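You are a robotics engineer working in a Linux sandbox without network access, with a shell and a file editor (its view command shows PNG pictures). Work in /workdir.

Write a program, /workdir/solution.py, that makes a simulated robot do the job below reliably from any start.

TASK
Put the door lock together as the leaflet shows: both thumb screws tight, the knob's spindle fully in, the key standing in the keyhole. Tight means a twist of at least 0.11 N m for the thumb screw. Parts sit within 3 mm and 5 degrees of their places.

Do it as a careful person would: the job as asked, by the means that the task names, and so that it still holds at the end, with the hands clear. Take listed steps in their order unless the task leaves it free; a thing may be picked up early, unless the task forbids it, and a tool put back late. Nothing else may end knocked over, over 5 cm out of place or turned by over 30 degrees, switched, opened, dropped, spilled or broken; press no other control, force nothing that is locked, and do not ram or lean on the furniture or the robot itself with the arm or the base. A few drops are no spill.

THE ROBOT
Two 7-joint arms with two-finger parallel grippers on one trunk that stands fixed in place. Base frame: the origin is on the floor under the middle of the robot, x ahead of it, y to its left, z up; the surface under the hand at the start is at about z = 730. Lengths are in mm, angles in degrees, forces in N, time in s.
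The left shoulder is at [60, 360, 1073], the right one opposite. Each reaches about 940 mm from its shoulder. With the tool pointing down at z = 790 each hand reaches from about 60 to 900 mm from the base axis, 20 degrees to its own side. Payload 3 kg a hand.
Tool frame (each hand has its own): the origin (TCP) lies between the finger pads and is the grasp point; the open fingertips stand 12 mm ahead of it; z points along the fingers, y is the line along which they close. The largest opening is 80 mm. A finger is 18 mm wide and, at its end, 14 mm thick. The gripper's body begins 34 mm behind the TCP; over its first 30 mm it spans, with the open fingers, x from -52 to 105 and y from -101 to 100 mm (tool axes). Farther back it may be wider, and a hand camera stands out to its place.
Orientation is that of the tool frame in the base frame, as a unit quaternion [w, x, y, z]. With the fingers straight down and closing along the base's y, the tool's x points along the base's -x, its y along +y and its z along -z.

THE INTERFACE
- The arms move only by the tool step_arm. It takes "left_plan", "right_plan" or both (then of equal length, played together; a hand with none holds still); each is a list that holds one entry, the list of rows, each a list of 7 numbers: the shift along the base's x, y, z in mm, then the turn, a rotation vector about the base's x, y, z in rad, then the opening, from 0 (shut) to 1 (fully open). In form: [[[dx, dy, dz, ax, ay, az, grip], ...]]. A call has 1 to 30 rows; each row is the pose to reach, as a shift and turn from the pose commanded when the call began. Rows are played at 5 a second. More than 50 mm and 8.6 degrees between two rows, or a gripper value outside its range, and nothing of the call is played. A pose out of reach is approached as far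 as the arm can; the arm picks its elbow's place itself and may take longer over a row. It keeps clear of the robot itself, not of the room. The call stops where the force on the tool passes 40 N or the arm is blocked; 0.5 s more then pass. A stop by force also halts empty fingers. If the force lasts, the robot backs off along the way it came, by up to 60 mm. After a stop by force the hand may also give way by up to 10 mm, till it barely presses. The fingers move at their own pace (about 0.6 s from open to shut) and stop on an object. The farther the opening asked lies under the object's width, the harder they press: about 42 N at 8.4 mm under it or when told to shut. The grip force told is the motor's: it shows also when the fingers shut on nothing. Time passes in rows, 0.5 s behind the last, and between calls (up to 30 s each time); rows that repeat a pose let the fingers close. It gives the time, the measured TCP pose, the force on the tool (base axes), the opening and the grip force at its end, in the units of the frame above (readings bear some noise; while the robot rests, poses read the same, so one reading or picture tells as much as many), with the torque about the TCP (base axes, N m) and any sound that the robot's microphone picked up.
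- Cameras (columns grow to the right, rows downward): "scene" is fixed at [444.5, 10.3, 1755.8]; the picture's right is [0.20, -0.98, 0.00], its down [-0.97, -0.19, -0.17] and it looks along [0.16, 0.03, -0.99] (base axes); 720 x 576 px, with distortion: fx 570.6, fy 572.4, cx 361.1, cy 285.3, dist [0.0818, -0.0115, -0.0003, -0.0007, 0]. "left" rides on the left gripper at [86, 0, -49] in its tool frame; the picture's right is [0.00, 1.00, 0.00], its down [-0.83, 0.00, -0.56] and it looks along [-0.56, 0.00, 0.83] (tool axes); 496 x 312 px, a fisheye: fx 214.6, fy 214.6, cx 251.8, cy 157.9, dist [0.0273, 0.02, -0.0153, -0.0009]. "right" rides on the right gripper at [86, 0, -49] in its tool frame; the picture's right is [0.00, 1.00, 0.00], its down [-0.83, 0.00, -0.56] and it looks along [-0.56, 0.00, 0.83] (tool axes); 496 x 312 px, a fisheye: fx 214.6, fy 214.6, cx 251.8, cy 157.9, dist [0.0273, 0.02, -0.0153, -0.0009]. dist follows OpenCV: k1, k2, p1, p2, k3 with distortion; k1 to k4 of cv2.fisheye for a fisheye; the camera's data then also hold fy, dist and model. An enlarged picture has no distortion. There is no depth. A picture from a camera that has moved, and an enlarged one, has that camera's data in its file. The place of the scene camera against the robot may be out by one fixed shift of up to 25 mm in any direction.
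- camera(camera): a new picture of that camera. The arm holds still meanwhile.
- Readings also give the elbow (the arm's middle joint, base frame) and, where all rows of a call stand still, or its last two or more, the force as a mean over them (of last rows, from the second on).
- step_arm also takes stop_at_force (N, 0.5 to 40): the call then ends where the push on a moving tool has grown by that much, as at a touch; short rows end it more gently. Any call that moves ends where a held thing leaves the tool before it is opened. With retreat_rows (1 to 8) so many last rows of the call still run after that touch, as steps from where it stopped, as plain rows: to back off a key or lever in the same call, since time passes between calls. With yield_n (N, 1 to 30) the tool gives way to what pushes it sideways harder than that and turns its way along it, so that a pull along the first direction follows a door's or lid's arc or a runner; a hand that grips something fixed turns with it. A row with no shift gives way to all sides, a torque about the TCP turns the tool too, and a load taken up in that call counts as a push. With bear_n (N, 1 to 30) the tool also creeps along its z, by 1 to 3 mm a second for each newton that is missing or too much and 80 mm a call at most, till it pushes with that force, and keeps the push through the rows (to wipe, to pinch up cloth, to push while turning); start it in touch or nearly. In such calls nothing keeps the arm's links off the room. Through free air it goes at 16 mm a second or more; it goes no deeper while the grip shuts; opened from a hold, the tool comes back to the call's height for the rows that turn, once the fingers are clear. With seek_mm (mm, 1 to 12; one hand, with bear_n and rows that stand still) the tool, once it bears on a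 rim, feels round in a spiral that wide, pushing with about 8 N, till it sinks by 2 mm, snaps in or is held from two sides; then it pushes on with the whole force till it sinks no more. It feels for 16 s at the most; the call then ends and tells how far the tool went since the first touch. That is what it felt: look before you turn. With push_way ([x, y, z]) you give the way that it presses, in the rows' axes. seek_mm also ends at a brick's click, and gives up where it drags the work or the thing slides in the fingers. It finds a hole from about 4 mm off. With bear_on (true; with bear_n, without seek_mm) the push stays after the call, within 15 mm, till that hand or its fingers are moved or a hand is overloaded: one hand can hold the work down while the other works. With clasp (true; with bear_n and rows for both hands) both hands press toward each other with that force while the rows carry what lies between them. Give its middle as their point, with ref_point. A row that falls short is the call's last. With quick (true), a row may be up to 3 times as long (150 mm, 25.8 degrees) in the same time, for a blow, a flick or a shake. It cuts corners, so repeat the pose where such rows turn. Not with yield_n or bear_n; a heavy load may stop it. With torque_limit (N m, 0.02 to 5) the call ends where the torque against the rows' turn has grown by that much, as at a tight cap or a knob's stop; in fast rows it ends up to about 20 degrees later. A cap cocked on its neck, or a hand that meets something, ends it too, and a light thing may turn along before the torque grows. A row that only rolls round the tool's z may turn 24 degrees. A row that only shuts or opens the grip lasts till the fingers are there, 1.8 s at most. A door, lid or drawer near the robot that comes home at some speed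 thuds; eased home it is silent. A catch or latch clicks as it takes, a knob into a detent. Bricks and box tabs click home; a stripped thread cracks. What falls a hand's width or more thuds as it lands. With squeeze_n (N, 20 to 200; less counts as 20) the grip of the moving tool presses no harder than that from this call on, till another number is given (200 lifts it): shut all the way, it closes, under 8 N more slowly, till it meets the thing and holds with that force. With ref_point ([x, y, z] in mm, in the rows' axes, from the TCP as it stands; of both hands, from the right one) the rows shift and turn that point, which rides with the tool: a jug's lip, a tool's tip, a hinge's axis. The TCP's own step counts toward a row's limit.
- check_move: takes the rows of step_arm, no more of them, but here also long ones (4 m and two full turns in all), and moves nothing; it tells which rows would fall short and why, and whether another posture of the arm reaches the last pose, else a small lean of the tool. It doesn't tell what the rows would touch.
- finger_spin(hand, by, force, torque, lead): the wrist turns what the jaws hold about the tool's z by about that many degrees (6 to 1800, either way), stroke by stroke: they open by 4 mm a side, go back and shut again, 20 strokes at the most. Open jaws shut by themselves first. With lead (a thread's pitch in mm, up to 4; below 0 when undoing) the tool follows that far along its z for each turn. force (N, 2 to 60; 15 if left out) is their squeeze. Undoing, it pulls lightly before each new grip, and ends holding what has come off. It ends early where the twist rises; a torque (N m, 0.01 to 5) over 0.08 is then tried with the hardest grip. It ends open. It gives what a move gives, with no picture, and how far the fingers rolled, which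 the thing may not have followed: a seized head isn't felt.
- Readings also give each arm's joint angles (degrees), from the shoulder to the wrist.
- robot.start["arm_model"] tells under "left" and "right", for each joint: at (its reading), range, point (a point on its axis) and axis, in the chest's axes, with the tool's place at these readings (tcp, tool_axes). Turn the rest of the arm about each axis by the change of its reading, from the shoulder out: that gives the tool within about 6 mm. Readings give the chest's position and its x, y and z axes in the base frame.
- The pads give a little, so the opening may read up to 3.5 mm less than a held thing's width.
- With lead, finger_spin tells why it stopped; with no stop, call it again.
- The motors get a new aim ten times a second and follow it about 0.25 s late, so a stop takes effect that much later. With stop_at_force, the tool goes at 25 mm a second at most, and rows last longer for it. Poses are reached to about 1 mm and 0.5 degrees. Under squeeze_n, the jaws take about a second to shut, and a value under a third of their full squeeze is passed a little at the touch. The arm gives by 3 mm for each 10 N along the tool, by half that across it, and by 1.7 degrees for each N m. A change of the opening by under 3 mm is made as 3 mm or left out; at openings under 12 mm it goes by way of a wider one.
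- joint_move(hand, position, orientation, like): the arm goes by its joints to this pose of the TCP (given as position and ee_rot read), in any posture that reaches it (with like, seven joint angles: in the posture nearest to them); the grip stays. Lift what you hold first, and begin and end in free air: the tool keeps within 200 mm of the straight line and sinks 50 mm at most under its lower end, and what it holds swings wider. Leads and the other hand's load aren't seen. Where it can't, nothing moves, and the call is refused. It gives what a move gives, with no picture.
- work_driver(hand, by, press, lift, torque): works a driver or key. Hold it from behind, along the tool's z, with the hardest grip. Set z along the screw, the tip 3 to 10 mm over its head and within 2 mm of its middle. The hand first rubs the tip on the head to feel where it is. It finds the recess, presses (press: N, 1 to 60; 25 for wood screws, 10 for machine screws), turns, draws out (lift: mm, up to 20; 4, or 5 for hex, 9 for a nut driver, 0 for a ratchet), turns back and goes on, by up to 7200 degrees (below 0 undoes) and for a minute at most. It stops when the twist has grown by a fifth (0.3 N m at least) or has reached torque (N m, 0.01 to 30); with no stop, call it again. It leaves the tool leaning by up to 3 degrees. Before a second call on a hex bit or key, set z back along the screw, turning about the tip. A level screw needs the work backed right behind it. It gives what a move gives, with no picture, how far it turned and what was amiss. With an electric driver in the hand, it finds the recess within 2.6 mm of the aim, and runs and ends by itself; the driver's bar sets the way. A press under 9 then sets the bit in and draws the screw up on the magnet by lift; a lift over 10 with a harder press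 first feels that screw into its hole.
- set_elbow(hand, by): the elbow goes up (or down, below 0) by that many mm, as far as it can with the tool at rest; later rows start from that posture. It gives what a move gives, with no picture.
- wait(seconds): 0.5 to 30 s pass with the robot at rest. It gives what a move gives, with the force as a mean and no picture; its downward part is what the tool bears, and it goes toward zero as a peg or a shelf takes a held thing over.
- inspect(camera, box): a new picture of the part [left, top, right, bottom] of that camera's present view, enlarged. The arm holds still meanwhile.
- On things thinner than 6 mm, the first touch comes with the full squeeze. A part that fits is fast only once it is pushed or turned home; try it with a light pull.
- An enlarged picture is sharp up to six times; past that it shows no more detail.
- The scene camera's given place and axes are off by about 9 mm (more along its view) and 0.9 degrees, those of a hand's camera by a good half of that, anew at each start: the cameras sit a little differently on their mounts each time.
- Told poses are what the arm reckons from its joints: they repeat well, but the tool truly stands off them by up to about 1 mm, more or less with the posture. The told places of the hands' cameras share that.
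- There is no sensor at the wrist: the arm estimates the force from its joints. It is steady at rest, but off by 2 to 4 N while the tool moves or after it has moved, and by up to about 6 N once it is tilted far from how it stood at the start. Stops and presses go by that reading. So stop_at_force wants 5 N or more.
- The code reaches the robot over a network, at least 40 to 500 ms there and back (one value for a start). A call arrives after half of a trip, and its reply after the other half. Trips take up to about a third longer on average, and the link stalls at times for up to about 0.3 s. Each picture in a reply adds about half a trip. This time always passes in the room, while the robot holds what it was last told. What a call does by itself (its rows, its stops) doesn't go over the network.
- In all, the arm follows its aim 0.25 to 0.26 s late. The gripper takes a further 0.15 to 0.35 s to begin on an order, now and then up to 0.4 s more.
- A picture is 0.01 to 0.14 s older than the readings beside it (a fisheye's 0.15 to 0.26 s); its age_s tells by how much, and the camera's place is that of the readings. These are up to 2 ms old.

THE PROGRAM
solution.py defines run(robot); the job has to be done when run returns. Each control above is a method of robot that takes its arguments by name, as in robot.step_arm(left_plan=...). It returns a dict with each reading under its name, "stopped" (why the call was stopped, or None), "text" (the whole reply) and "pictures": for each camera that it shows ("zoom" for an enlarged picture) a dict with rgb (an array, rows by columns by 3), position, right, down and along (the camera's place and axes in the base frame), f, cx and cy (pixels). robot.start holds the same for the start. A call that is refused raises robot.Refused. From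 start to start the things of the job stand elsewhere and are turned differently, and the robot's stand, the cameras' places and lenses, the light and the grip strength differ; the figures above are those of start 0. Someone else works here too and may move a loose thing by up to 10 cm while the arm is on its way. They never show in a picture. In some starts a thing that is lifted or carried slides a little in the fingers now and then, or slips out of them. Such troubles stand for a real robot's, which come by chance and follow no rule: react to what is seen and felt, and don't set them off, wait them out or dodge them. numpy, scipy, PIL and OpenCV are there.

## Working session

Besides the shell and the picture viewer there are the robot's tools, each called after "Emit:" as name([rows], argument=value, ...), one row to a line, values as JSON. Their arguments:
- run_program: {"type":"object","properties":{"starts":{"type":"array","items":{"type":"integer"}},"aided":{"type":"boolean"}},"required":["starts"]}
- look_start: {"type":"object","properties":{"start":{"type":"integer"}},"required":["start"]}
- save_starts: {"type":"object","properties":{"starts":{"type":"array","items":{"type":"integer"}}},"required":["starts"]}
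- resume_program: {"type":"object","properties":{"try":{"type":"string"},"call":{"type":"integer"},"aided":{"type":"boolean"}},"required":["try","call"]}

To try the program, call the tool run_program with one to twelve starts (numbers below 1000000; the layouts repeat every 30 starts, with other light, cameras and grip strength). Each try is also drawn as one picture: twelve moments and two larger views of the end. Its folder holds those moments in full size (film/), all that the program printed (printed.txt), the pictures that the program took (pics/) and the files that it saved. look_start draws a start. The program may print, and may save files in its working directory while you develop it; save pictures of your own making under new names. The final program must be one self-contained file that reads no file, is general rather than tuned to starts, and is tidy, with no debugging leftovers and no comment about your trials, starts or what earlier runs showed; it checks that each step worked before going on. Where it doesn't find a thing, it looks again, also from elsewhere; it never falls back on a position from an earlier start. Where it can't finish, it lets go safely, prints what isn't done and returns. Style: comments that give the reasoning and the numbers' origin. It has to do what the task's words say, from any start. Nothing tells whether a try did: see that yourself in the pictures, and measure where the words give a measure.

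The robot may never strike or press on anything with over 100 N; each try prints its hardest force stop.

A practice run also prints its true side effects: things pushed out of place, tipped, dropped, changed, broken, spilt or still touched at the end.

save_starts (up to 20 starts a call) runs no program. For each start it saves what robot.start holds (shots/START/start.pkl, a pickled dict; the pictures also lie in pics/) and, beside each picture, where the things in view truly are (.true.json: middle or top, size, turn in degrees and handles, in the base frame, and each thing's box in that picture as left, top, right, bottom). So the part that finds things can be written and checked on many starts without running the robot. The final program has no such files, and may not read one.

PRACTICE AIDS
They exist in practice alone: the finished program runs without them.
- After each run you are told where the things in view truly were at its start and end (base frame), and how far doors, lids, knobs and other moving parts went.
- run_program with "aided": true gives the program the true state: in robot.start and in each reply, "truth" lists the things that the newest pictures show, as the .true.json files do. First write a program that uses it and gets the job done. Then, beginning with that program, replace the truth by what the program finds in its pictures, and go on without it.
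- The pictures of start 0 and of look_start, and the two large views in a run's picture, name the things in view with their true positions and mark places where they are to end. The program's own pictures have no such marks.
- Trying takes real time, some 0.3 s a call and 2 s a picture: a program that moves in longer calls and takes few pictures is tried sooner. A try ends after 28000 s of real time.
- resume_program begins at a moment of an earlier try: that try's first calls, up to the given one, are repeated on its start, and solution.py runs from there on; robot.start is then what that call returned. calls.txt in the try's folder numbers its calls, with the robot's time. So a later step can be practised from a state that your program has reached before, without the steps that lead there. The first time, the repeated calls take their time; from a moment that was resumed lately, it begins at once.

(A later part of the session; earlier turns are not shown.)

```bash
cd /workdir && d=runs/042_start206; sed -n '1,60p' $d/log.txt | cut -c1-200 | head -70; grep -n 'knob' $d/log.txt | grep 'fit' | awk '$0~/s0\.[4-9]/' | cut -c1-170 | head -40; grep -h 'calibrated right' runs/0[34]*/log.txt | awk '{print}' | sed -E 's/\[[0-9]+s c[0-9]+\] //' | cut -c1-110 | sort -u | head -80
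```

```text
[10s c8]   fit 1 other hand v1 n686 s0.61 d [-2.3  -3.36  1.95  0.03  0.02  0.08] sd [0.51 0.47 0.37 0.27 0.27 0.25]
[10s c8]   fit 2 other hand v1 n568 s0.56 d [-2.36 -3.65  1.41  0.04 -0.    0.08] sd [0.56 0.44 0.33 0.28 0.27 0.22]
[10s c8]   fit 3 other hand v1 n517 s0.50 d [-2.49 -3.6   1.52  0.03  0.03  0.16] sd [0.63 0.43 0.31 0.28 0.26 0.2 ]
[10s c8]   fit 4 other hand v1 n692 s0.61 d [ 0.03  0.13  0.31 -0.02  0.04  0.04] sd [0.46 0.42 0.34 0.25 0.24 0.23]
[10s c8]   fit 5 other hand v1 n563 s0.58 d [-0.01 -0.08 -0.08 -0.01  0.02  0.05] sd [0.49 0.4  0.32 0.26 0.24 0.21]
[10s c8]   fit 6 other hand v1 n535 s0.48 d [-0.06 -0.05  0.   -0.01  0.04  0.1 ] sd [0.54 0.39 0.3  0.26 0.23 0.18]
[35s c27]   fit 7 other hand v1 n671 s0.59 d [ -2.08   0.43 -12.92  -0.02   0.01   0.08] sd [0.51 0.49 0.52 0.29 0.27 0.26]
[35s c27]   fit 8 other hand v1 n510 s0.52 d [ -2.08   0.27 -13.33  -0.02   0.02   0.1 ] sd [0.57 0.48 0.41 0.29 0.27 0.24]
[35s c27]   fit 9 other hand v1 n386 s0.53 d [ -2.03  -0.01 -13.32  -0.03   0.01   0.08] sd [0.63 0.47 0.33 0.29 0.27 0.2 ]
[35s c27]   fit 10 other hand v1 n673 s0.59 d [-0.01  0.12  0.24 -0.01  0.03  0.05] sd [0.46 0.44 0.49 0.26 0.25 0.25]
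[35s c27]   fit 11 other hand v1 n510 s0.52 d [-0.03  0.01 -0.12 -0.    0.03  0.07] sd [0.5  0.43 0.4  0.27 0.25 0.23]
[35s c27]   fit 12 other hand v1 n387 s0.53 d [-0.   -0.1  -0.15  0.    0.04  0.06] sd [0.54 0.43 0.32 0.26 0.23 0.19]
[46s c38]   fit 13 case  v8 n1078 s0.75 d [ 0.71 -1.28 -0.48  0.01  0.13  0.03] sd [0.15 0.14 0.46 0.26 0.21 0.11]
[46s c38]   fit 14 case  v8 n868 s0.33 d [-2.02 -0.06  0.05  0.01 -0.    0.97] sd [0.19 0.24 0.65 0.29 0.3  0.22]
[46s c38]   fit 15 case  v8 n895 s0.71 d [ 0.3   0.91  0.01 -0.06 -0.04  0.12] sd [0.17 0.27 0.53 0.23 0.2  0.12]
[46s c38]   fit 16 case  v8 n763 s0.14 d [-0.53  2.2   0.1  -0.01 -0.01  0.49] sd [0.43 0.38 0.65 0.26 0.29 0.44]
[66s c45]   fit 17 other hand v1 n678 s0.59 d [-0.    0.14  0.32 -0.01  0.03  0.04] sd [0.46 0.44 0.49 0.26 0.25 0.25]
[66s c45]   fit 18 other hand v1 n515 s0.53 d [-0.01 -0.01  0.   -0.    0.04  0.08] sd [0.5  0.43 0.4  0.27 0.25 0.23]
[66s c45]   fit 19 other hand v1 n386 s0.53 d [ 0.02 -0.09 -0.04  0.    0.03  0.04] sd [0.54 0.43 0.32 0.26 0.23 0.19]
[66s c45]   fit 20 case  v1 n1135 s0.63 d [ 0.15  0.48 -2.74 -0.13  0.23  0.06] sd [0.29 0.22 0.52 0.34 0.28 0.17]
[66s c45]   fit 21 case  v1 n927 s0.79 d [ 2.24  0.81 -0.58 -0.01 -0.15 -0.02] sd [0.17 0.11 0.29 0.39 0.35 0.12]
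[66s c45]   fit 22 case  v1 n1049 s0.79 d [ 1.72 -0.72 -1.03 -0.1  -0.08  0.07] sd [0.16 0.11 0.28 0.4  0.34 0.11]
[66s c45]   fit 23 other hand v1 n672 s0.59 d [-0.01  0.18  0.3  -0.02  0.02  0.03] sd [0.46 0.44 0.48 0.26 0.25 0.24]
[66s c45]   fit 24 other hand v1 n509 s0.54 d [-0.01  0.    0.09 -0.    0.03  0.07] sd [0.5  0.43 0.38 0.26 0.24 0.22]
[66s c45]   fit 25 other hand v1 n389 s0.52 d [-0.02 -0.01 -0.03 -0.    0.01  0.02] sd [0.54 0.43 0.31 0.26 0.23 0.19]
[66s c45]   fit 26 case  v1 n1134 s0.62 d [ 0.28  0.16 -0.5  -0.14  0.06 -0.  ] sd [0.25 0.19 0.43 0.29 0.26 0.16]
[66s c45]   fit 27 case  v1 n922 s0.79 d [ 0.11  0.28  0.28 -0.    0.03 -0.06] sd [0.15 0.11 0.27 0.34 0.31 0.12]
[66s c45]   fit 28 case  v1 n1044 s0.79 d [-0.14 -0.32 -0.17 -0.02  0.09  0.03] sd [0.15 0.11 0.26 0.34 0.3  0.11]
[66s c45] calibrated right [ 2.14 -0.8  13.64 -0.45 -0.17 -0.24] [797.53  59.11 728.24] -7.0 True
[87s c53]   fit 29 other hand v1 n689 s0.62 d [ 0.03  0.15  0.29 -0.02  0.03  0.02] sd [0.45 0.42 0.33 0.25 0.24 0.23]
[87s c53]   fit 30 other hand v1 n566 s0.57 d [-0.01 -0.03 -0.2   0.    0.02  0.03] sd [0.49 0.4  0.31 0.25 0.24 0.21]
[87s c53]   fit 31 other hand v1 n488 s0.52 d [-0.06 -0.03 -0.12 -0.    0.03  0.07] sd [0.54 0.39 0.31 0.26 0.23 0.18]
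[87s c53]   fit 32 case  v1 n1104 s0.75 d [ 1.69  0.14  1.53 -0.04 -0.13 -0.17] sd [0.19 0.13 0.39 0.37 0.28 0.12]
[87s c53]   fit 33 case  v1 n996 s0.74 d [ 0.1   0.    1.94  0.02  0.09 -0.08] sd [0.17 0.12 0.36 0.41 0.37 0.12]
[87s c53]   fit 34 case  v1 n1107 s0.71 d [ 0.5  -0.92  1.76  0.08  0.02 -0.16] sd [0.17 0.18 0.38 0.32 0.33 0.17]
[87s c53]   fit 35 other hand v1 n690 s0.62 d [ 0.03  0.11  0.18  0.    0.01 -0.  ] sd [0.45 0.42 0.32 0.25 0.24 0.22]
[87s c53]   fit 36 other hand v1 n563 s0.58 d [-0.03 -0.11 -0.22  0.01  0.    0.02] sd [0.49 0.4  0.33 0.26 0.24 0.2 ]
[87s c53]   fit 37 other hand v1 n519 s0.51 d [-0.05 -0.09 -0.1   0.    0.01  0.05] sd [0.53 0.38 0.28 0.25 0.23 0.18]
[87s c53]   fit 38 case  v1 n1109 s0.76 d [ 0.15  0.15 -0.21 -0.01  0.06 -0.05] sd [0.17 0.12 0.35 0.33 0.25 0.12]
[87s c53]   fit 39 case  v1 n1000 s0.84 d [ 0.    0.05  0.49 -0.01  0.03  0.02] sd [0.14 0.1  0.27 0.34 0.3  0.1 ]
[87s c53]   fit 40 case  v1 n1106 s0.80 d [-0.22  0.14  0.22 -0.05  0.07 -0.06] sd [0.15 0.14 0.3  0.27 0.28 0.13]
[87s c53] calibrated left [ 2.07  3.94 -1.74  0.23  0.03 -0.36] [798.22  59.26 730.34] -7.0 True
[87s c53]   fit 41 cover  v16 n2432 s0.44 d [ -0.61  -0.89 -11.19   1.8   -1.7    0.31] sd [0.18 0.15 0.42 0.39 0.71 0.16]
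[87s c53]   fit 42 cover  v16 n2438 s0.52 d [ 0.15 -0.06 -1.64 -0.61  1.69 -0.21] sd [0.16 0.13 0.35 0.37 0.6  0.14]
[87s c53]   fit 43 cover  v16 n2197 s0.27 d [-3.06  1.65 -7.    1.68 12.93  1.59] sd [0.5  0.28 1.17 0.77 0.37 0.37]
[87s c53]   fit 44 cover  v16 n2190 s0.28 d [ 0.06 -0.67  0.57  0.71  0.68  0.43] sd [0.39 0.25 0.94 0.61 0.34 0.29]
[87s c53]   fit 45 cover  v16 n2371 s0.26 d [-3.94  1.83 -7.14 -0.12 13.55 -0.86] sd [0.33 0.25 0.74 0.52 0.3  0.26]
[87s c53]   fit 46 cover  v16 n2362 s0.24 d [-0.09 -1.91 -0.03 -3.19  0.9  -1.44] sd [0.3  0.23 0.67 0.45 0.31 0.24]
[87s c53]   fit 47 cover  v16 n2463 s0.50 d [-0.21 -0.9  -0.36  0.11  0.08 -0.11] sd [0.13 0.14 0.32 0.23 0.27 0.14]
[87s c53]   fit 48 cover  v16 n2534 s0.24 d [-0.01  3.66  0.22  0.02  0.01  0.34] sd [0.18 0.6  0.52 0.29 0.3  0.19]
[87s c53]   fit 49 cover  v16 n2321 s0.26 d [-1.04  0.23 -0.04 -0.01 -0.   -0.31] sd [0.25 0.22 0.53 0.28 0.26 0.22]
[87s c53]   fit 50 other  v16 n940 s0.41 d [-0.48  0.3  -0.21 -0.02 -0.   -0.45] sd [0.09 0.12 0.24 0.09 0.1  0.07]
[87s c53]   fit 51 other  v16 n1686 s0.47 d [-0.55  0.52  0.07 -0.   -0.01 -0.11] sd [0.18 0.11 0.2  0.1  0.1  0.16]
[87s c53]   fit 52 knob  v16 n123 s0.35 d [-1.21  0.37 -0.22 -0.01 -0.02  0.16] sd [0.23 0.2  0.62 0.29 0.28 1.81]
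[87s c53]   fit 53 knob  v16 n93 s0.18 d [-2.74 -4.79 -0.02  0.04 -0.02 -0.08] sd [0.4  0.26 0.7  0.3  0.3  1.9 ]
[87s c53]   fit 54 knob  v16 n176 s0.21 d [ 1.98  3.29  0.22 -0.01 -0.03 -0.03] sd [0.39 0.23 0.45 0.27 0.27 1.84]
[87s c53]   fit 55 knob  v16 n116 s0.13 d [ 3.29  2.99  0.1  -0.02 -0.   -0.17] sd [0.31 0.37 0.67 0.3  0.28 1.91]
[87s c53]   fit 56 knob  v16 n89 s0.17 d [ 2.03  2.98  0.01 -0.02  0.02  0.05] sd [0.27 0.46 0.69 0.3  0.3  1.94]
[87s c53]   fit 57 knob  v16 n259 s0.24 d [ 1.82 -2.53 -2.2   8.5  -0.35  1.39] sd [0.28 0.26 1.39 3.53 2.14 0.96]
[87s c53]   fit 58 knob  v16 n259 s0.22 d [ 0.31 -0.34  0.38  0.75  0.23  0.42] sd [0.3  0.23 1.34 2.05 1.83 0.62]
68:[87s c53]   fit 66 knob  v16 n399 s0.40 d [ 0.22  0.31  0.07 -0.57 -0.03  0.35] sd [0.54 0.22 1.63 1.25 1.96 0.55]
69:[104s c56]   fit 67 knob  v1 n193 s0.43 d [ 1.85  0.63 -0.09 -0.    0.01 -0.02] sd [0.24 0.22 0.48 0.21 0.21 1.36]
125:[190s c102]   fit 122 knob  v3 n433 s0.43 d [ 0.69  0.23  0.05 -1.67 -1.24  0.08] sd [0.23 0.29 0.23 0.81 0.65 2.68]
126:[190s c102]   fit 123 knob  v3 n412 s0.41 d [-0.66 -0.23 -0.6  -2.08  1.36  1.02] sd [0.58 0.46 0.25 1.33 1.61 2.54]
127:[190s c102]   fit 124 knob  v3 n460 s0.40 d [-0.05 -2.16 -2.01 -6.92 -0.88  1.5 ] sd [0.25 0.32 0.28 0.97 0.9  2.36]
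128:[190s c102]   fit 125 knob  v3 n517 s0.42 d [ 0.3   0.7  -0.14  0.99  0.92 -1.  ] sd [0.2  0.24 0.27 0.72 0.75 2.32]
129:[190s c102]   fit 126 knob  v3 n489 s0.41 d [ 1.88 -0.65 -4.95 -4.48 -5.96  1.62] sd [0.22 0.35 0.25 1.18 0.66 2.59]
135:[190s c102]   fit 132 knob  v3 n528 s0.41 d [-3.17  0.02 -4.82  3.41 12.08 -2.4 ] sd [0.2  0.23 0.23 0.68 0.83 2.32]
152:[190s c102]   fit 149 knob  v3 n537 s0.40 d [ 0.86  0.68 -0.94  1.77 -2.57  0.17] sd [0.22 0.27 0.26 0.82 0.85 2.35]
153:[190s c102]   fit 150 knob  v3 n458 s0.44 d [-0.79 -0.48 -0.26 -1.38  2.85 -0.64] sd [0.29 0.22 0.21 0.77 0.83 2.27]
154:[190s c102]   fit 151 knob  v3 n448 s0.41 d [ 0.2  -0.6  -0.37 -1.78 -0.61 -0.68] sd [0.23 0.4  0.29 1.2  0.82 2.4 ]
155:[190s c102]   fit 152 knob  v3 n422 s0.41 d [-0.47 -0.31 -0.12 -0.88  1.61 -0.56] sd [0.5  0.46 0.23 1.33 1.38 2.58]
156:[190s c102]   fit 153 knob  v3 n474 s0.45 d [ 0.47  0.31 -0.16  0.56 -1.83  0.13] sd [0.18 0.29 0.24 0.96 0.48 2.48]
157:[190s c102]   fit 154 knob  v3 n513 s0.42 d [-1.67  0.65 -0.25  1.86  4.05 -1.42] sd [0.24 0.24 0.24 0.76 0.85 2.34]
158:[190s c102]   fit 155 knob  v3 n420 s0.43 d [-0.39  0.27 -0.03  0.58  1.13 -0.64] sd [0.26 0.2  0.22 0.55 0.68 2.49]
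159:[190s c102]   fit 156 knob  v3 n515 s0.43 d [-0.02  0.18 -0.18  0.31 -0.09 -0.57] sd [0.18 0.24 0.26 0.73 0.73 2.29]
160:[190s c102]   fit 157 knob  v3 n420 s0.42 d [-0.49  0.18 -0.25  0.25  0.91 -0.25] sd [0.23 0.2  0.26 0.57 0.63 2.11]
161:[190s c102]   fit 158 knob  v3 n492 s0.43 d [-0.24  0.71 -0.13  2.11  0.43  0.26] sd [0.19 0.24 0.26 0.74 0.64 2.04]
162:[190s c102]   fit 159 knob  v3 n494 s0.43 d [ 0.11  0.39 -0.19  1.32 -0.49  0.01] sd [0.21 0.24 0.24 0.74 0.73 2.03]
163:[190s c102]   fit 160 knob  v3 n443 s0.44 d [-0.3  -0.21 -0.02 -1.04  1.02 -0.04] sd [0.32 0.25 0.21 0.74 0.97 2.06]
164:[190s c102]   fit 161 knob  v3 n457 s0.45 d [ 0.13 -0.07 -0.17 -0.4  -0.24 -0.31] sd [0.27 0.37 0.23 1.14 0.75 2.01]
165:[190s c102]   fit 162 knob  v1 n196 s0.46 d [ 0.14  0.04  0.05 -0.    0.01  0.  ] sd [0.21 0.22 0.33 0.2  0.19 0.2 ]
166:[190s c102]   fit 163 knob  v1 n134 s0.56 d [-0.29 -0.01 -0.04  0.   -0.02 -0.  ] sd [0.22 0.13 0.34 0.2  0.2  0.2 ]
167:[190s c102]   fit 164 knob  v1 n138 s0.46 d [-0.01  0.08 -0.03 -0.01  0.    0.  ] sd [0.16 0.21 0.36 0.2  0.2  0.2 ]
360:[417s c202]   fit 343 knob  v3 n429 s0.49 d [ 0.42  0.33 -0.16 -1.73 -0.07 -1.78] sd [0.14 0.17 0.2  0.47 0.38 2.4 ]
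361:[417s c202]   fit 344 knob  v3 n413 s0.47 d [ 0.52 -1.68 -0.43 -6.36 -1.28  1.15] sd [0.18 0.39 0.22 1.12 0.49 2.39]
362:[417s c202]   fit 345 knob  v3 n489 s0.49 d [ 0.36  0.41 -0.68 -0.34 -0.4  -1.37] sd [0.18 0.22 0.24 0.65 0.62 2.29]
363:[417s c202]   fit 346 knob  v3 n505 s0.46 d [-0.82  0.89 -0.48  1.01  3.86 -2.08] sd [0.17 0.21 0.22 0.69 0.56 2.34]
364:[417s c202]   fit 347 knob  v3 n479 s0.48 d [ 2.62 -2.74 -0.71 -6.18 -7.69  0.99] sd [0.28 0.29 0.23 0.92 0.79 2.41]
370:[417s c202]   fit 353 knob  v3 n546 s0.40 d [-0.93  1.44 -0.26  6.31  2.57  0.2 ] sd [0.17 0.22 0.24 0.65 0.87 2.38]
387:[417s c202]   fit 370 knob  v3 n479 s0.43 d [-1.06 -0.15 -1.15 -0.8   3.08  0.66] sd [0.27 0.26 0.26 0.85 0.82 2.43]
388:[417s c202]   fit 371 knob  v3 n535 s0.43 d [ 0.73  0.97 -0.77  2.51 -2.52 -1.31] sd [0.2  0.26 0.28 0.79 0.76 2.34]
389:[417s c202]   fit 372 knob  v3 n494 s0.49 d [ 0.06  1.52 -0.32  4.63 -0.39 -1.04] sd [0.22 0.22 0.21 0.68 0.79 2.38]
390:[417s c202]   fit 373 knob  v3 n417 s0.47 d [-0.16 -0.67 -0.16 -1.65  0.37  1.75] sd [0.19 0.27 0.2  0.77 0.54 2.22]
391:[417s c202]   fit 374 knob  v3 n453 s0.48 d [-0.93 -0.08 -0.35 -0.54  3.34  1.26] sd [0.24 0.3  0.21 0.81 0.71 2.35]
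392:[417s c202]   fit 375 knob  v3 n434 s0.49 d [ 0.    0.02  0.01 -0.06 -0.02 -0.9 ] sd [0.14 0.17 0.2  0.48 0.38 2.38]
393:[417s c202]   fit 376 knob  v3 n457 s0.49 d [ 0.26 -0.16  0.03 -0.47 -0.88 -0.57] sd [0.26 0.44 0.23 1.29 0.75 2.23]
394:[417s c202]   fit 377 knob  v3 n494 s0.51 d [ 0.05 -0.36  0.02 -1.29 -0.16 -0.72] sd [0.17 0.2  0.22 0.62 0.6  2.16]
395:[417s c202]   fit 378 knob  v3 n461 s0.49 d [-0.7  -0.37 -0.29 -1.04  1.55 -0.49] sd [0.26 0.22 0.25 0.59 0.75 1.96]
396:[417s c202]   fit 379 knob  v3 n412 s0.50 d [-0.05  0.22 -0.1   0.84  0.13  0.13] sd [0.17 0.38 0.19 1.09 0.46 1.92]
calibrated right [  3.98  -1.64 -11.9   -0.33   0.15  -0.24] [676.11  33.21 728.41] -5.3 True
calibrated right [  6.19   4.56 -12.36  -0.44  -0.19  -0.08] [807.07  78.94 728.59] 118.4 True
calibrated right [  6.22   4.67 -12.34  -0.39  -0.21  -0.06] [807.12  78.99 728.95] 118.4 True
calibrated right [ -2.71 -10.52   1.82   0.23   0.11   0.41] [730.52  77.67 729.36] 86.9 True
calibrated right [ -3.06   1.18 -11.14  -0.27   0.03  -0.16] [711.49 158.92 729.05] -89.9 True
calibrated right [ 0.03 -1.21 10.53  0.05 -0.14 -0.11] [770.34  75.08 729.07] -88.8 True
calibrated right [ 0.18 -3.5   1.36  0.1  -0.21 -0.09] [748.82  30.06 730.07] -58.2 True
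calibrated right [ 0.33 -0.08  4.68 -0.41  0.18 -0.17] [712.54 157.66 729.29] -90.1 True
calibrated right [ 0.39  1.89 -4.67  0.36 -0.31 -0.35] [679.69 145.89 729.78] -84.7 True
calibrated right [ 0.87 -1.32  3.   -1.   -0.69  0.04] [732.36  76.62 729.71] 87.0 True
calibrated right [ 1.28 -2.81 -2.43  0.07  0.11 -0.06] [715.13 -83.84 728.77] -68.9 True
calibrated right [ 1.28 -5.94 -0.87 -0.    0.55  0.04] [783.26  48.68 728.9 ] -81.9 True
calibrated right [ 1.74  0.33  3.84 -0.57  0.18  0.25] [679.4  145.82 729.73] -84.7 True
calibrated right [ 1.88 -5.6  -8.43 -0.21 -0.26  0.32] [648.98  -0.72 729.42] 86.9 True
calibrated right [ 2.05 -0.46 -9.2   0.02  0.3   0.01] [677.27  32.79 729.63] -5.1 True
calibrated right [ 2.1  -6.59 12.1   0.4  -0.02  0.15] [796.72 158.44 729.23] 1.7 True
calibrated right [ 2.14 -0.8  13.64 -0.45 -0.17 -0.24] [797.53  59.11 728.24] -7.0 True
calibrated right [ 2.68  0.8  -1.92  0.   -0.01 -0.1 ] [726.85  75.91 729.12] -1.9 True
calibrated right [ 2.68  0.86 -1.91  0.04 -0.02 -0.12] [727.    75.93 729.14] -1.9 True
calibrated right [ 2.74 -2.19  2.64  0.03  0.3  -0.33] [694.68 -33.74 729.07] 153.1 True
calibrated right [ 2.78  0.87 -1.94  0.05 -0.08 -0.12] [727.01  75.91 729.11] -2.0 True
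calibrated right [ 2.78 -3.71  2.12 -0.76  0.28  0.04] [692.95  51.02 729.46] 122.5 True
calibrated right [ 2.85 -3.65  2.11 -0.72  0.24  0.04] [692.82  50.97 729.28] 122.5 True
calibrated right [ 2.86 -3.65  2.09 -0.72  0.23  0.04] [692.82  51.02 729.54] 122.5 True
calibrated right [ 2.95  0.61  1.72  0.22  0.07 -0.21] [658.22  59.59 729.46] -173.8 True
calibrated right [ 3.16 -2.7  -4.77 -0.11  0.08  0.15] [798.07  59.49 728.53] -6.6 True
calibrated right [ 3.2   2.64 -8.42 -0.1   0.24 -0.03] [746.4   31.84 728.73] -58.2 True
calibrated right [ 3.41  3.27  8.41 -0.56 -0.11 -0.22] [680.35 146.65 730.32] -84.3 True
calibrated right [ 3.46  3.26  8.36 -0.56 -0.16 -0.24] [679.96 146.99 730.49] -84.3 True
calibrated right [ 3.69 -4.12 -5.31  0.14  0.13 -0.07] [646.59  81.26 729.21] -157.1 True
calibrated right [ 4.57 -0.73  3.33  0.16  0.18  0.12] [648.49  -0.69 729.35] 86.7 True
calibrated right [ 4.58 -0.72  3.33  0.17  0.17  0.11] [648.37  -0.55 729.27] 86.7 True
calibrated right [ 4.61 -0.67  3.34  0.2   0.14  0.11] [648.43  -0.61 729.2 ] 86.7 True
calibrated right [ 4.64  4.91  6.63  0.    0.14 -0.04] [645.54  38.55 729.33] 93.8 True
calibrated right [ 5.4   0.63 -3.3   0.06 -0.26 -0.32] [657.76  58.82 728.86] -173.7 True
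calibrated right [-0.14  1.75 -6.07  0.07 -0.06  0.15] [707.08 -69.93 729.65] 167.5 True
calibrated right [-0.26  1.63 -6.08 -0.   -0.01  0.1 ] [706.86 -69.63 729.83] 167.5 True
calibrated right [-1.38  1.9  -5.73  0.2   0.12  0.03] [729.57  79.2  729.85] 115.9 True
calibrated right [-1.78  1.02 -2.25 -0.45 -0.06 -0.09] [671.49  78.19 728.97] 60.2 True
calibrated right [-1.98 -3.7   1.94 -0.29 -0.09  0.37] [694.9  -34.61 729.05] 153.6 True
calibrated right [-2.77  2.76 -7.05 -0.18  0.29 -0.  ] [646.66  80.14 729.42] -157.3 True
calibrated right [-3.07  4.77 -8.25  0.07  0.02  0.18] [693.21  49.9  730.07] 122.8 True
calibrated right [-3.41  4.24  2.28  0.07  0.03 -0.04] [692.23 -13.06 729.35] 2.3 True
calibrated right [-3.74  5.36 -8.53 -0.51 -0.03 -0.08] [676.89  34.76 729.3 ] -5.0 True
calibrated right [-4.35 -1.08 -6.82  0.28  0.16 -0.08] [715.15 -84.09 728.63] -68.9 True
calibrated right [-5.79  1.3  -3.15  0.53  0.08  0.2 ] [726.24 135.46 729.93] -67.7 True
calibrated right [-6.5  -3.04  1.68  0.06  0.57  0.47] [756.71  -6.23 729.68] 5.5 True
calibrated right [1.78 2.52 4.94 0.06 0.31 0.02] [688.98  18.7  729.68] 4.2 True
```

```bash
cd /workdir && cat dev/p2_view.py
```

```text
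# ----------------------------------------------------------------------------
# Seeing. The parts are shiny and mirror the table, so their colour says
# little; they are found and measured by laying their edges on the pictures'.
# ----------------------------------------------------------------------------

# The hand camera in the tool frame, from the robot's data sheet.
MOUNT = np.eye(4)
MOUNT[:3, :3] = Rotation.from_matrix([[0, -0.8268, -0.5625], [1, 0, 0], [0, -0.5625, 0.8268]]).as_matrix()
MOUNT[:3, 3] = 86, 0, -48.7
SIDE = 496  # an enlarged picture is so many pixels wide and high
BINS = 8  # edge directions that are told apart when searching


def edge_maps(tone, level):
    """Per edge direction, how much each pixel looks like such an edge (0 to 1); level is a half-sure slope."""
    gx, gy = (cv2.Sobel(tone, cv2.CV_32F, *order, scale=1 / 8) for order in ((1, 0), (0, 1)))
    add = np.ones((1, 3), np.float32)
    xx, yy, xy = (cv2.transform(product, add) for product in (gx * gx, gy * gy, gx * gy))
    angles = np.arange(BINS) * 2 * np.pi / BINS
    scale = 1 / (xx + yy + level ** 2)
    c, s = (xx - yy) * scale, 2 * xy * scale
    return np.array([np.maximum(math.cos(a) * c + math.sin(a) * s, 0) for a in angles])


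def tolerant(maps, radius):
    """Edge maps that forgive a miss by radius pixels, but still like a hit best."""
    disc = cv2.getStructuringElement(cv2.MORPH_ELLIPSE, (2 * radius + 1,) * 2)
    return np.array([cv2.blur(cv2.dilate(m, disc), (radius | 1,) * 2) for m in maps])


def colour(tone):
    """Red over blue and red over green, which do not change with the brightness, and blue itself."""
    red, green, blue = np.moveaxis(np.log(np.maximum(np.exp(tone) - 17, 1)), -1, 0)
    # A bright camera cuts off the wood's red, and then its green. They are made up by wood's usual
    # ratios (as logarithms, 0.34 for green over blue and 0.6 of that for red over green); white stays white.
    full = math.log(255)
    green = np.where((green > full) & (blue < full - 0.06), np.maximum(green, blue + 0.34), green)
    red = np.where(red > full, np.maximum(red, green + 0.6 * np.minimum(green - blue, 0.4)), red)
    return np.dstack([red - blue, red - green, blue])


def direction_bin(normal):
    return np.rint(np.arctan2(normal[..., 1], normal[..., 0]) * BINS / np.pi).astype(int) % BINS


class View:
    """An enlarged (pinhole) picture of a hand camera."""

    def __init__(self, picture, arm):
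        self.rgb, self.f, self.arm = picture["rgb"], picture["f"], arm
        self.centre = np.array([picture["cx"], picture["cy"]], float)
        self.told = np.eye(4)
        axes = np.array([picture["right"], picture["down"], picture["along"]], float).T
        self.told[:3, :3] = Rotation.from_matrix(axes).as_matrix()
        self.told[:3, 3] = picture["position"]
        self.tool = self.told @ inv(MOUNT)
        self.blockers = []  # (shape, pose) of the fingers and of what they held
        # Logarithms make an edge on black iron count like one on bright brass.
        self.tone = cv2.GaussianBlur(np.log(np.float32(self.rgb) + 25), (0, 0), 0.7)
        self.maps = {}

    @property
    def camera(self):
        return self.told @ self.arm.mounting

    def pixels(self, points):
        """Where points of the camera's frame show."""
        return self.f * points[..., :2] / np.maximum(points[..., 2:], 1.0) + self.centre

    def shows(self, uv, margin=4):
        return ((uv > margin) & (uv < np.array(self.rgb.shape[1::-1]) - 1 - margin)).all(-1)

    def lines(self, T, points, directions):
        """Camera coordinates, pixels and picture normals of edge points of a thing at T."""
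        seen = inv(self.camera) @ T
        local = apply(seen, points)
        uv = self.pixels(local)
        run = self.pixels(local + 0.1 * directions @ seen[:3, :3].T) - uv
        run /= np.linalg.norm(run, axis=1, keepdims=True) + 1e-9
        return local, uv, np.c_[-run[:, 1], run[:, 0]]

    def samples(self, shape, T, others=(), spacing=4.0):
        """Points and directions, some pixels apart, on those edges of shape at T that show here."""
        camera = self.camera
        middle = apply(inv(camera) @ T, shape.middle)
        step = spacing * max(middle[2], 40.0) / self.f
        points, directions = shape.at(*shape.outline((inv(T) @ camera)[:3, 3], step))
        world = apply(T, points)
        local = apply(inv(camera), world)
        keep = np.flatnonzero(self.shows(self.pixels(local)) & (local[:, 2] > 10))
        for other, where in [(shape, T), *others, *self.blockers]:
            if other is not shape or where is T:
                back = inv(where)
                keep = keep[~other.hides(apply(back, camera[:3, 3]), apply(back, world[keep]))]
        return points[keep], directions[keep]

    def nearest_edges(self, uv, normal, reach):
        """The picture's edge next to each sample: its offset in pixels, and how sure it is."""
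        offsets = np.arange(-reach - 2, reach + 3, dtype=np.float32)
        run = np.c_[normal[:, 1], -normal[:, 0]]
        profile = 0
        for side in (-1.5, 0, 1.5):
            grid = np.float32((uv + side * run)[:, None] + offsets[None, :, None] * normal[:, None])
            profile = profile + cv2.remap(self.tone, grid, None, cv2.INTER_LINEAR,
                                          borderMode=cv2.BORDER_REPLICATE) / 3
        slope = np.linalg.norm(profile[:, 2:] - profile[:, :-2], axis=2) / 2
        left, mid, right = slope[:, :-2], slope[:, 1:-1], slope[:, 2:]
        offsets = offsets[2:-2] + 0.5 * (left - right) / np.minimum(left - 2 * mid + right, -1e-6)
        # Grain and wood figure stay under about 0.03 per pixel; real edges saturate the weight.
        sure = np.where((mid >= left) & (mid > right), mid ** 2 / (mid ** 2 + 0.04 ** 2), 0)
        best = np.argmax(sure * np.sqrt(mid) / (1 + (offsets / (0.5 * reach)) ** 2), axis=1)
        rows = np.arange(len(uv))
        return np.clip(offsets[rows, best], -reach, reach), sure[rows, best]

    def response(self, radius):
        """Tolerant edge maps at half size; radius is in pixels of the full picture."""
        radius = min((1, 2, 3, 5, 8), key=lambda step: abs(step - radius / 2))
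        if not self.maps:
            full = np.uint8(255 * edge_maps(self.tone, 0.06))
            self.maps[0] = full.reshape(BINS, SIDE // 2, 2, SIDE // 2, 2).max((2, 4))
        if radius not in self.maps:
            self.maps[radius] = tolerant(self.maps[0], radius)
        return self.maps[radius]

    def unexplained(self, others, middle, scale, half):
        """Tolerant maps of the edges that the others do not account for: half cells of scale pixels around middle."""
        maps = np.uint8(100 * edge_maps(self.tone, 0.06))
        for shape, T in [*others, *self.blockers]:
            _, uv, normal = self.lines(T, *self.samples(shape, T, others, 2.0))
            for (u, v), k in zip(np.rint(uv).astype(int), direction_bin(normal)):
                maps[np.arange(k - 2, k + 3) % BINS, v - 3:v + 4, u - 3:u + 4] = 0
        warp = np.c_[scale * np.eye(2), middle - scale * half]
        maps = np.array([cv2.warpAffine(m, warp, (2 * half + 1,) * 2, flags=cv2.INTER_LINEAR | cv2.WARP_INVERSE_MAP)
                         for m in tolerant(maps, round(scale))])
        return np.uint8(np.maximum(maps - 0.3 * np.roll(maps, BINS // 2, 0), 0))


class Fit:
    """A measured pose. support is the share of the expected edges that the pictures show."""

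    def __init__(self, T, support, information, count):
        self.T, self.support, self.information, self.count = T, float(support), information, count
        # For comparing unlike poses: a quarter of any outline finds some edge by chance.
        self.evidence = (self.support - 0.25) * math.sqrt(count)


def refine(shape, T, views, spread, frame, start=np.zeros(6), others=(), reaches=(1.6, 1.0, 0.6, 0.45)):
    """Least squares on the edges. The pose is T moved by a twist in frame, whose standard
    deviations beforehand are spread; each round looks for edges within its reach (mm)."""
    local, v = inv(frame) @ T, np.array(start, float)
    prior = np.diag(1 / np.square(spread))
    samples = [view.samples(shape, frame @ nudge(v) @ local, others) for view in views]
    used = [(view, s) for view, s in zip(views, samples) if len(s[0]) >= 12]
    count = sum(len(s[0]) for _, s in used)
    information, support = np.zeros((6, 6)), 0.0
    for reach in reaches:
        T = frame @ nudge(v) @ local
        information, pull, support = np.zeros((6, 6)), np.zeros(6), 0.0
        for view, (points, directions) in used:
            seen, uv, normal = view.lines(T, points, directions)
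            pixel = seen[:, 2] / view.f  # mm per pixel
            span = int(np.clip(round(reach / pixel.mean()), 2, 24))
            offset, sure = view.nearest_edges(uv, normal, span)
            across = np.c_[normal, -(normal * seen[:, :2]).sum(1) / seen[:, 2]]
            across = across @ (inv(view.camera) @ frame)[:3, :3]
            J = np.c_[across, np.radians(np.cross(apply(inv(frame) @ T, points) - v[:3], across))]
            # However many samples a picture gives, the shapes are good to about 0.05 mm only.
            variance = (0.05 ** 2 + (0.1 * pixel.mean()) ** 2) * max(len(points), 100)
            weight = sure / (1 + (offset / max(0.7, 0.3 * span)) ** 2) ** 2 / variance
            information += J.T @ (J * weight[:, None])
            pull += J.T @ (weight * offset * pixel)
            support += (sure * np.exp(-(offset / np.maximum(0.4 / pixel, 1.0)) ** 2)).sum() / count
        v += np.linalg.solve(information + prior, pull - prior @ v)
    return Fit(frame @ nudge(v) @ local, support, information, count)


def likely_twists(shape, T, views, spread, frame, others, count):
    """The twists within two spreads that lay the edges best, by a random search that narrows down."""
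    local = inv(frame) @ T
    tables = []
    for view in views:
        points, directions = view.samples(shape, T, others, 6.0)
        if len(points) >= 8:
            pick = np.unique(np.linspace(0, len(points) - 1, max(60, 240 // len(views))).astype(int))
            seen, _, normal = view.lines(T, points[pick], directions[pick])
            tables.append((view, np.float32(apply(local, points[pick])), direction_bin(normal), seen[:, 2].mean()))
    if not tables:
        return [np.zeros(6)]
    rng = np.random.default_rng(1)
    twists = np.r_[np.zeros((1, 6)), rng.uniform(-2, 2, (1500, 6)) * spread]
    arm = np.r_[np.ones(3), np.full(3, np.radians(np.linalg.norm(apply(local, shape.points), axis=1).max()))]
    slack = max(0.3 * (spread * arm).max(), 0.6)
    for scatter in (0.35, 0.2, 0.1, 0):
        turns = Rotation.from_rotvec(twists[:, 3:], degrees=True).as_matrix()
        score = 0
        for view, points, bins, depth in tables:
            seen = inv(view.camera) @ frame
            moved = np.float32(seen[:3, :3] @ turns) @ points.T + np.float32(apply(seen, twists[:, :3]))[..., None]
            uv = moved[:, :2] * np.float32(view.f / 2) / np.maximum(moved[:, 2:], 1)
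            uv = np.clip(uv + np.float32(view.centre / 2)[:, None], 0, SIDE // 2 - 1).astype(np.int32)
            score = score + view.response(slack * view.f / depth)[bins, uv[:, 1], uv[:, 0]].sum(1, dtype=float)
        twists = twists[np.argsort(-score * (1 - 0.004 * np.square(twists / spread).sum(1)))[:40]]
        if scatter:
            twists = np.r_[twists, np.repeat(twists, 14, 0) + rng.normal(0, scatter, (560, 6)) * spread]
            slack = max(0.6 * slack, 0.5)
    chosen = []
    for v in twists:
        if all(np.abs((v - other) * arm).max() > 1.5 for other in chosen):
            chosen.append(v)
    return chosen[:count]


def measure(shape, T, views, spread, others=(), frame=None, tries=2):
    """The pose near T that the views support best. spread tells how far off T may be
    (mm along and degrees about the axes of frame: level, through the thing's middle, if left out)."""
    frame = pose(*apply(T, shape.middle)) if frame is None else frame
    spread = np.array(spread, float)
    starts = likely_twists(shape, T, views, spread, frame, others, tries)
    return max((refine(shape, T, views, spread, frame, v, others) for v in starts), key=lambda fit: fit.support)


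def best_yaw(shape, fit, views, others, turns=(0,)):
    """Most edges of a round thing fit at any yaw, so a fit can miss that its arm or legs point elsewhere.
    This tries the 36 degrees to either side of each of the turns."""
    spread = 0.4, 0.4, 0.4, 0.5, 0.8, 18
    fits = [measure(shape, fit.T @ pose(yaw=turn), views, spread, others, fit.T, 4) for turn in turns]
    best = max(fits, key=lambda entry: entry.support)
    return best if best.support > fit.support + 0.02 else fit


def spindle_votes(T, view):
    """The yaw of the camera about the knob at T; and for each half degree from there up to 90, how well the picture
    shows the end edges of the square spindle. Their slopes tell its yaw; the long edges are too rounded for that."""
    x, y, _ = apply(inv(T), view.camera[:3, 3])
    facing, yaws, scores = math.degrees(math.atan2(y, x)), np.arange(-90, 90, 0.5), []
    edge = np.linspace((3.9, -2.9, 0.2), (3.9, 2.9, 0.2), 30)
    for yaw in yaws:
        seen, uv, normal = view.lines(T @ pose(yaw=facing + yaw), edge, np.tile([0, 1, 0], (30, 1)))
        offsets = np.arange(-1.4, 1.4, 0.03)[:, None, None] * view.f / seen[0, 2]
        profile = cv2.remap(view.tone, np.float32(uv + offsets * normal), None, cv2.INTER_CUBIC)
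        # Slopes count by their logarithm over the grain's 0.03, lest a bright rim behind the spindle outvote it.
        scores.append(np.log1p(np.linalg.norm(profile[4:] - profile[:-4], axis=2) / 0.03).mean(1).max())
    # Two edges show, 90 degrees apart; each counts by the length at which it is seen.
    return facing, np.log(np.average(np.reshape(scores, (2, -1)), 0, np.cos(np.radians(yaws)).reshape(2, -1)) + 1e-6)


def any_poses(shape, views, near, floor, others, count):
    """Rough poses, all different, for a thing that lies anyhow over the floor, its middle within 24 mm of near."""
    cell = max(1.4, shape.radius / 20)
    places = np.mgrid[-24:24:cell, -24:24:cell, 1:56:1.3 * cell].reshape(3, -1).T + [*near[:2], floor]
    centre = places.mean(0)
    # So many random turns that the next one moves the thing's rim by about two cells.
    turns = Rotation.random(200 * math.ceil((shape.radius / cell) ** 3 / 40 + 20), random_state=1)
    matrices = np.float32(turns.as_matrix())
    # What shows of the shape from 300 sides: 48 points with their edges' directions, and the length of it all.
    sides, patterns, lengths = matrices[:300, 2], [], []
    for eye in shape.middle + 200 * sides:
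        points, directions = shape.at(*shape.outline(eye, cell / 2))
        shown = np.c_[points - shape.middle, directions][~shape.hides(eye, points)]
        patterns.append(shown[np.linspace(0, len(shown) - 1, 48).astype(int)].reshape(96, 3))
        lengths.append(len(shown))
    patterns, weights, tables = np.float32(patterns), np.sqrt(np.float32(lengths)), []
    for view in views:
        back = inv(view.camera)
        middle = apply(back, centre)
        scale = cell * view.f / middle[2]  # pixels to a cell
        shifts = np.rint((view.pixels(apply(back, places)) - view.pixels(middle)) / scale).astype(int)
        span, rim = np.abs(shifts).max(), int(1.5 * shape.radius / cell)
        maps = view.unexplained(others, view.pixels(middle), scale, span + rim)
        windows = sliding_window_view(maps, (2 * span + 1,) * 2, (1, 2))
        tables.append((view, back, middle, scale, rim, windows, shifts + span))
    best, where = [], []
    for chunk in matrices.reshape(-1, 200, 3, 3):
        score = 0
        for view, back, middle, scale, rim, windows, shifts in tables:
            side = (((view.camera[:3, 3] - centre) @ chunk) @ sides.T).argmax(1)
            seen = patterns[side] @ (back[:3, :3] @ chunk).transpose(0, 2, 1)
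            uv = view.pixels(middle + seen[:, ::2])
            bins = direction_bin((view.pixels(middle + seen[:, ::2] + 0.1 * seen[:, 1::2]) - uv) @ [[0, 1], [-1, 0]])
            u, v = np.clip(np.rint((uv - view.pixels(middle)) / scale) + rim, 0, 2 * rim).astype(int).transpose(2, 0, 1)
            # Bare wood scores about 20 of 100 a point, and a long outline that fits says more than a short one.
            hits = (windows[bins, v, u].sum(1, np.int16) - 20 * 48) * weights[side, None, None]
            score = score + hits.transpose(1, 2, 0).copy()[shifts[:, 1], shifts[:, 0]]
        best += list(score.max(0))
        where += list(places[score.argmax(0)])
    best, where, found = np.array(best), np.array(where), []
    for _ in range(count):
        k = best.argmax()
        alike = (matrices[:, :, 2] @ matrices[k, :, 2] > 0.96) & (np.linalg.norm(where - where[k], axis=1) < 8)
        best[alike] = -np.inf
        found.append(nudge(np.r_[where[k], turns[k].as_rotvec(degrees=True)]) @ pose(*-shape.middle))
    return found


class Chart:
    """Views from above, laid over each other at any height, to search an area for a shape."""

    CELL = 2  # mm

    def __init__(self, views, table, area):
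        self.views, self.table, self.levels = views, table, {}
        self.origin = np.array([area[0], area[2]], float)
        self.size = np.array([area[1] - area[0], area[3] - area[2]], int) // self.CELL
        self.allowed = np.ones(self.size[::-1], bool)

    def rectified(self, view, height):
        """(first cell, tone at 1 mm a pixel, mask) of the level plane at that height."""
        camera = view.camera
        corners = (rect(0, SIDE - 1, 0, SIDE - 1) - view.centre) / view.f
        rays = np.c_[corners, np.ones(4)] @ camera[:3, :3].T
        ground = camera[:2, 3] + rays[:, :2] * (camera[2, 3] - self.table - height) / np.maximum(-rays[:, 2:], 0.1)
        first, last = (np.clip((ends - self.origin) // self.CELL, 0, self.size).astype(int)
                       for ends in (ground.min(0), ground.max(0)))
        if (last - first).min() < 4:
            return None
        seen = inv(camera) @ pose(*(self.origin + first * self.CELL), self.table + height)
        H = np.array([[view.f, 0, view.centre[0]], [0, view.f, view.centre[1]], [0, 0, 1]]) @ seen[:3, [0, 1, 3]]
        size, flags = tuple((last - first) * self.CELL), cv2.INTER_LINEAR | cv2.WARP_INVERSE_MAP
        mask = np.pad(np.ones((SIDE - 8,) * 2, np.float32), 4)
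        for shape, where in view.blockers:
            outline = view.pixels(apply(inv(camera) @ where, shape.points))
            cv2.fillConvexPoly(mask, cv2.convexHull(np.int32(np.clip(outline, -5000, 5000))), 0)
        mask = cv2.warpPerspective(cv2.erode(mask, np.ones((5, 5))), H, size, flags=flags)
        return first, cv2.warpPerspective(view.tone, H, size, flags=flags, borderMode=cv2.BORDER_REPLICATE), mask

    def level(self, height, slack=1):
        """Maps of that height, averaged over the views so that only what lies there agrees:
        edges by direction, then how much each cell looks like brass, grey, wood and paper."""
        if (height, slack) not in self.levels:
            total = np.zeros((BINS + 4, *self.size[::-1]), np.float32)
            seen = np.zeros(self.size[::-1], np.float32)
            for view in self.views:
                found = self.rectified(view, height)
                if found:
                    (i, j), tone, mask = found
                    # With more or less sheen, wood changes a third as much in red over green as in red over blue.
                    # Brass is yellower than that, the floor redder. Paper is grey, and no darker in blue than wood.
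                    warm, red, blue = np.moveaxis(colour(tone) - view.arm.wood, -1, 0)
                    grey, yellow = np.clip(-warm / 0.2 - 0.7, 0, 1), warm / 3 - red
                    brass = np.clip(yellow / 0.05 - 0.7, 0, 1) * (1 - grey)
                    looks = np.array([brass, grey, (1 - brass - grey) * (yellow > -0.06), grey * (blue > -0.2)])
                    maps = np.r_[tolerant(edge_maps(tone, 0.1), slack), looks][:, ::self.CELL, ::self.CELL]
                    mask = mask[::self.CELL, ::self.CELL]
                    total[:, j:j + mask.shape[0], i:i + mask.shape[1]] += maps * mask
                    seen[j:j + mask.shape[0], i:i + mask.shape[1]] += mask
            total /= np.maximum(seen, 0.5)
            # A place with edges of every direction speaks less for any one of them.
            total[:BINS] = np.maximum(total[:BINS] - 0.3 * np.roll(total[:BINS], BINS // 2, 0), 0)
            self.levels[height, slack] = np.int8(127 * total)
        return self.levels[height, slack]

    @staticmethod
    def template(shape, lying):
        """Points, and for each its edge's direction or its look, of shape as seen from above:
        on its edges, on its faces, and just outside it (where its look should end)."""
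        def some(rows, count):
            rows = rows[rows[:, 2] < rows[:, 2].min() + 90]
            return rows[np.linspace(0, len(rows) - 1, count).astype(int)]

        eye = apply(inv(lying), [0.3, 0.2, 3000])
        points, directions = shape.at(*shape.outline(eye, 1.0))
        edges = np.c_[apply(lying, points), directions @ lying[:3, :3].T][~shape.hides(eye, points)]
        first, heights, looks = shape.relief(lying, 1.0)
        distance, nearest = distance_transform_edt(looks < 0, return_indices=True)
        y, x = np.indices(looks.shape)
        cells = np.stack([x + first[0], y + first[1], heights[tuple(nearest)], looks[tuple(nearest)]], -1)
        order = np.random.default_rng(1).permutation
        faces = np.vstack([order(cells[looks == k])[:200] for k in np.unique(looks[looks >= 0])])
        return some(edges, 72), some(faces, 36), some(order(cells[(distance > 3.5) & (distance < 7)]), 36)

    def candidates(self, shape, rest, count, slack=1, turns=(0, 360)):
        """(score, pose) of the places where shape, lying as rest says, matches best."""
        lying = pose(*-apply(rest, shape.middle)[:2]) @ rest
        edges, faces, around = self.template(shape, lying)
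        wooden = 2 in faces[:, 3]  # wood on wood: there is no change of look around it
        points = np.r_[edges[:, :3], faces[:, :3], around[:0 if wooden else None, :3]]
        levels = [self.level(2 + 4 * int(z // 4), slack) for z in np.maximum(points[:, 2], 0)]
        looks = BINS + np.r_[faces[:, 3], around[:, 3]].astype(int)
        w, h = self.size
        best, yaws = np.zeros((h, w), np.int16), np.zeros((h, w), np.float32)
        step = math.degrees((1.5 + slack) / np.linalg.norm(points[:, :2], axis=1).max())
        for yaw in np.arange(*turns, min(step, 10)):
            cells = np.rint(apply(pose(yaw=yaw), points)[:, :2] / self.CELL).astype(int).tolist()
            kinds = np.r_[direction_bin(apply(pose(yaw=yaw + 90), edges[:, 3:])), looks]
            total = np.zeros((h, w), np.int16)
            for n, (maps, k, (i, j)) in enumerate(zip(levels, kinds, cells)):
                shifted = maps[k, max(0, j):h + j, max(0, i):w + i]
                total[max(0, -j):h - j, max(0, -i):w - i] += shifted if n < len(edges) + len(faces) else -shifted
            yaws[total > best] = yaw
            np.maximum(best, total, out=best)
        best *= self.allowed
        found = []
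        for _ in range(count):
            j, i = np.unravel_index(best.argmax(), best.shape)
            x, y = self.origin + self.CELL * np.array([i, j])
            found.append((best[j, i] / 127 / (len(edges) + len(faces)), pose(x, y, self.table, yaws[j, i]) @ lying))
            cv2.circle(best, (int(i), int(j)), 4 + int(shape.radius / 12), 0, -1)
        return found
```

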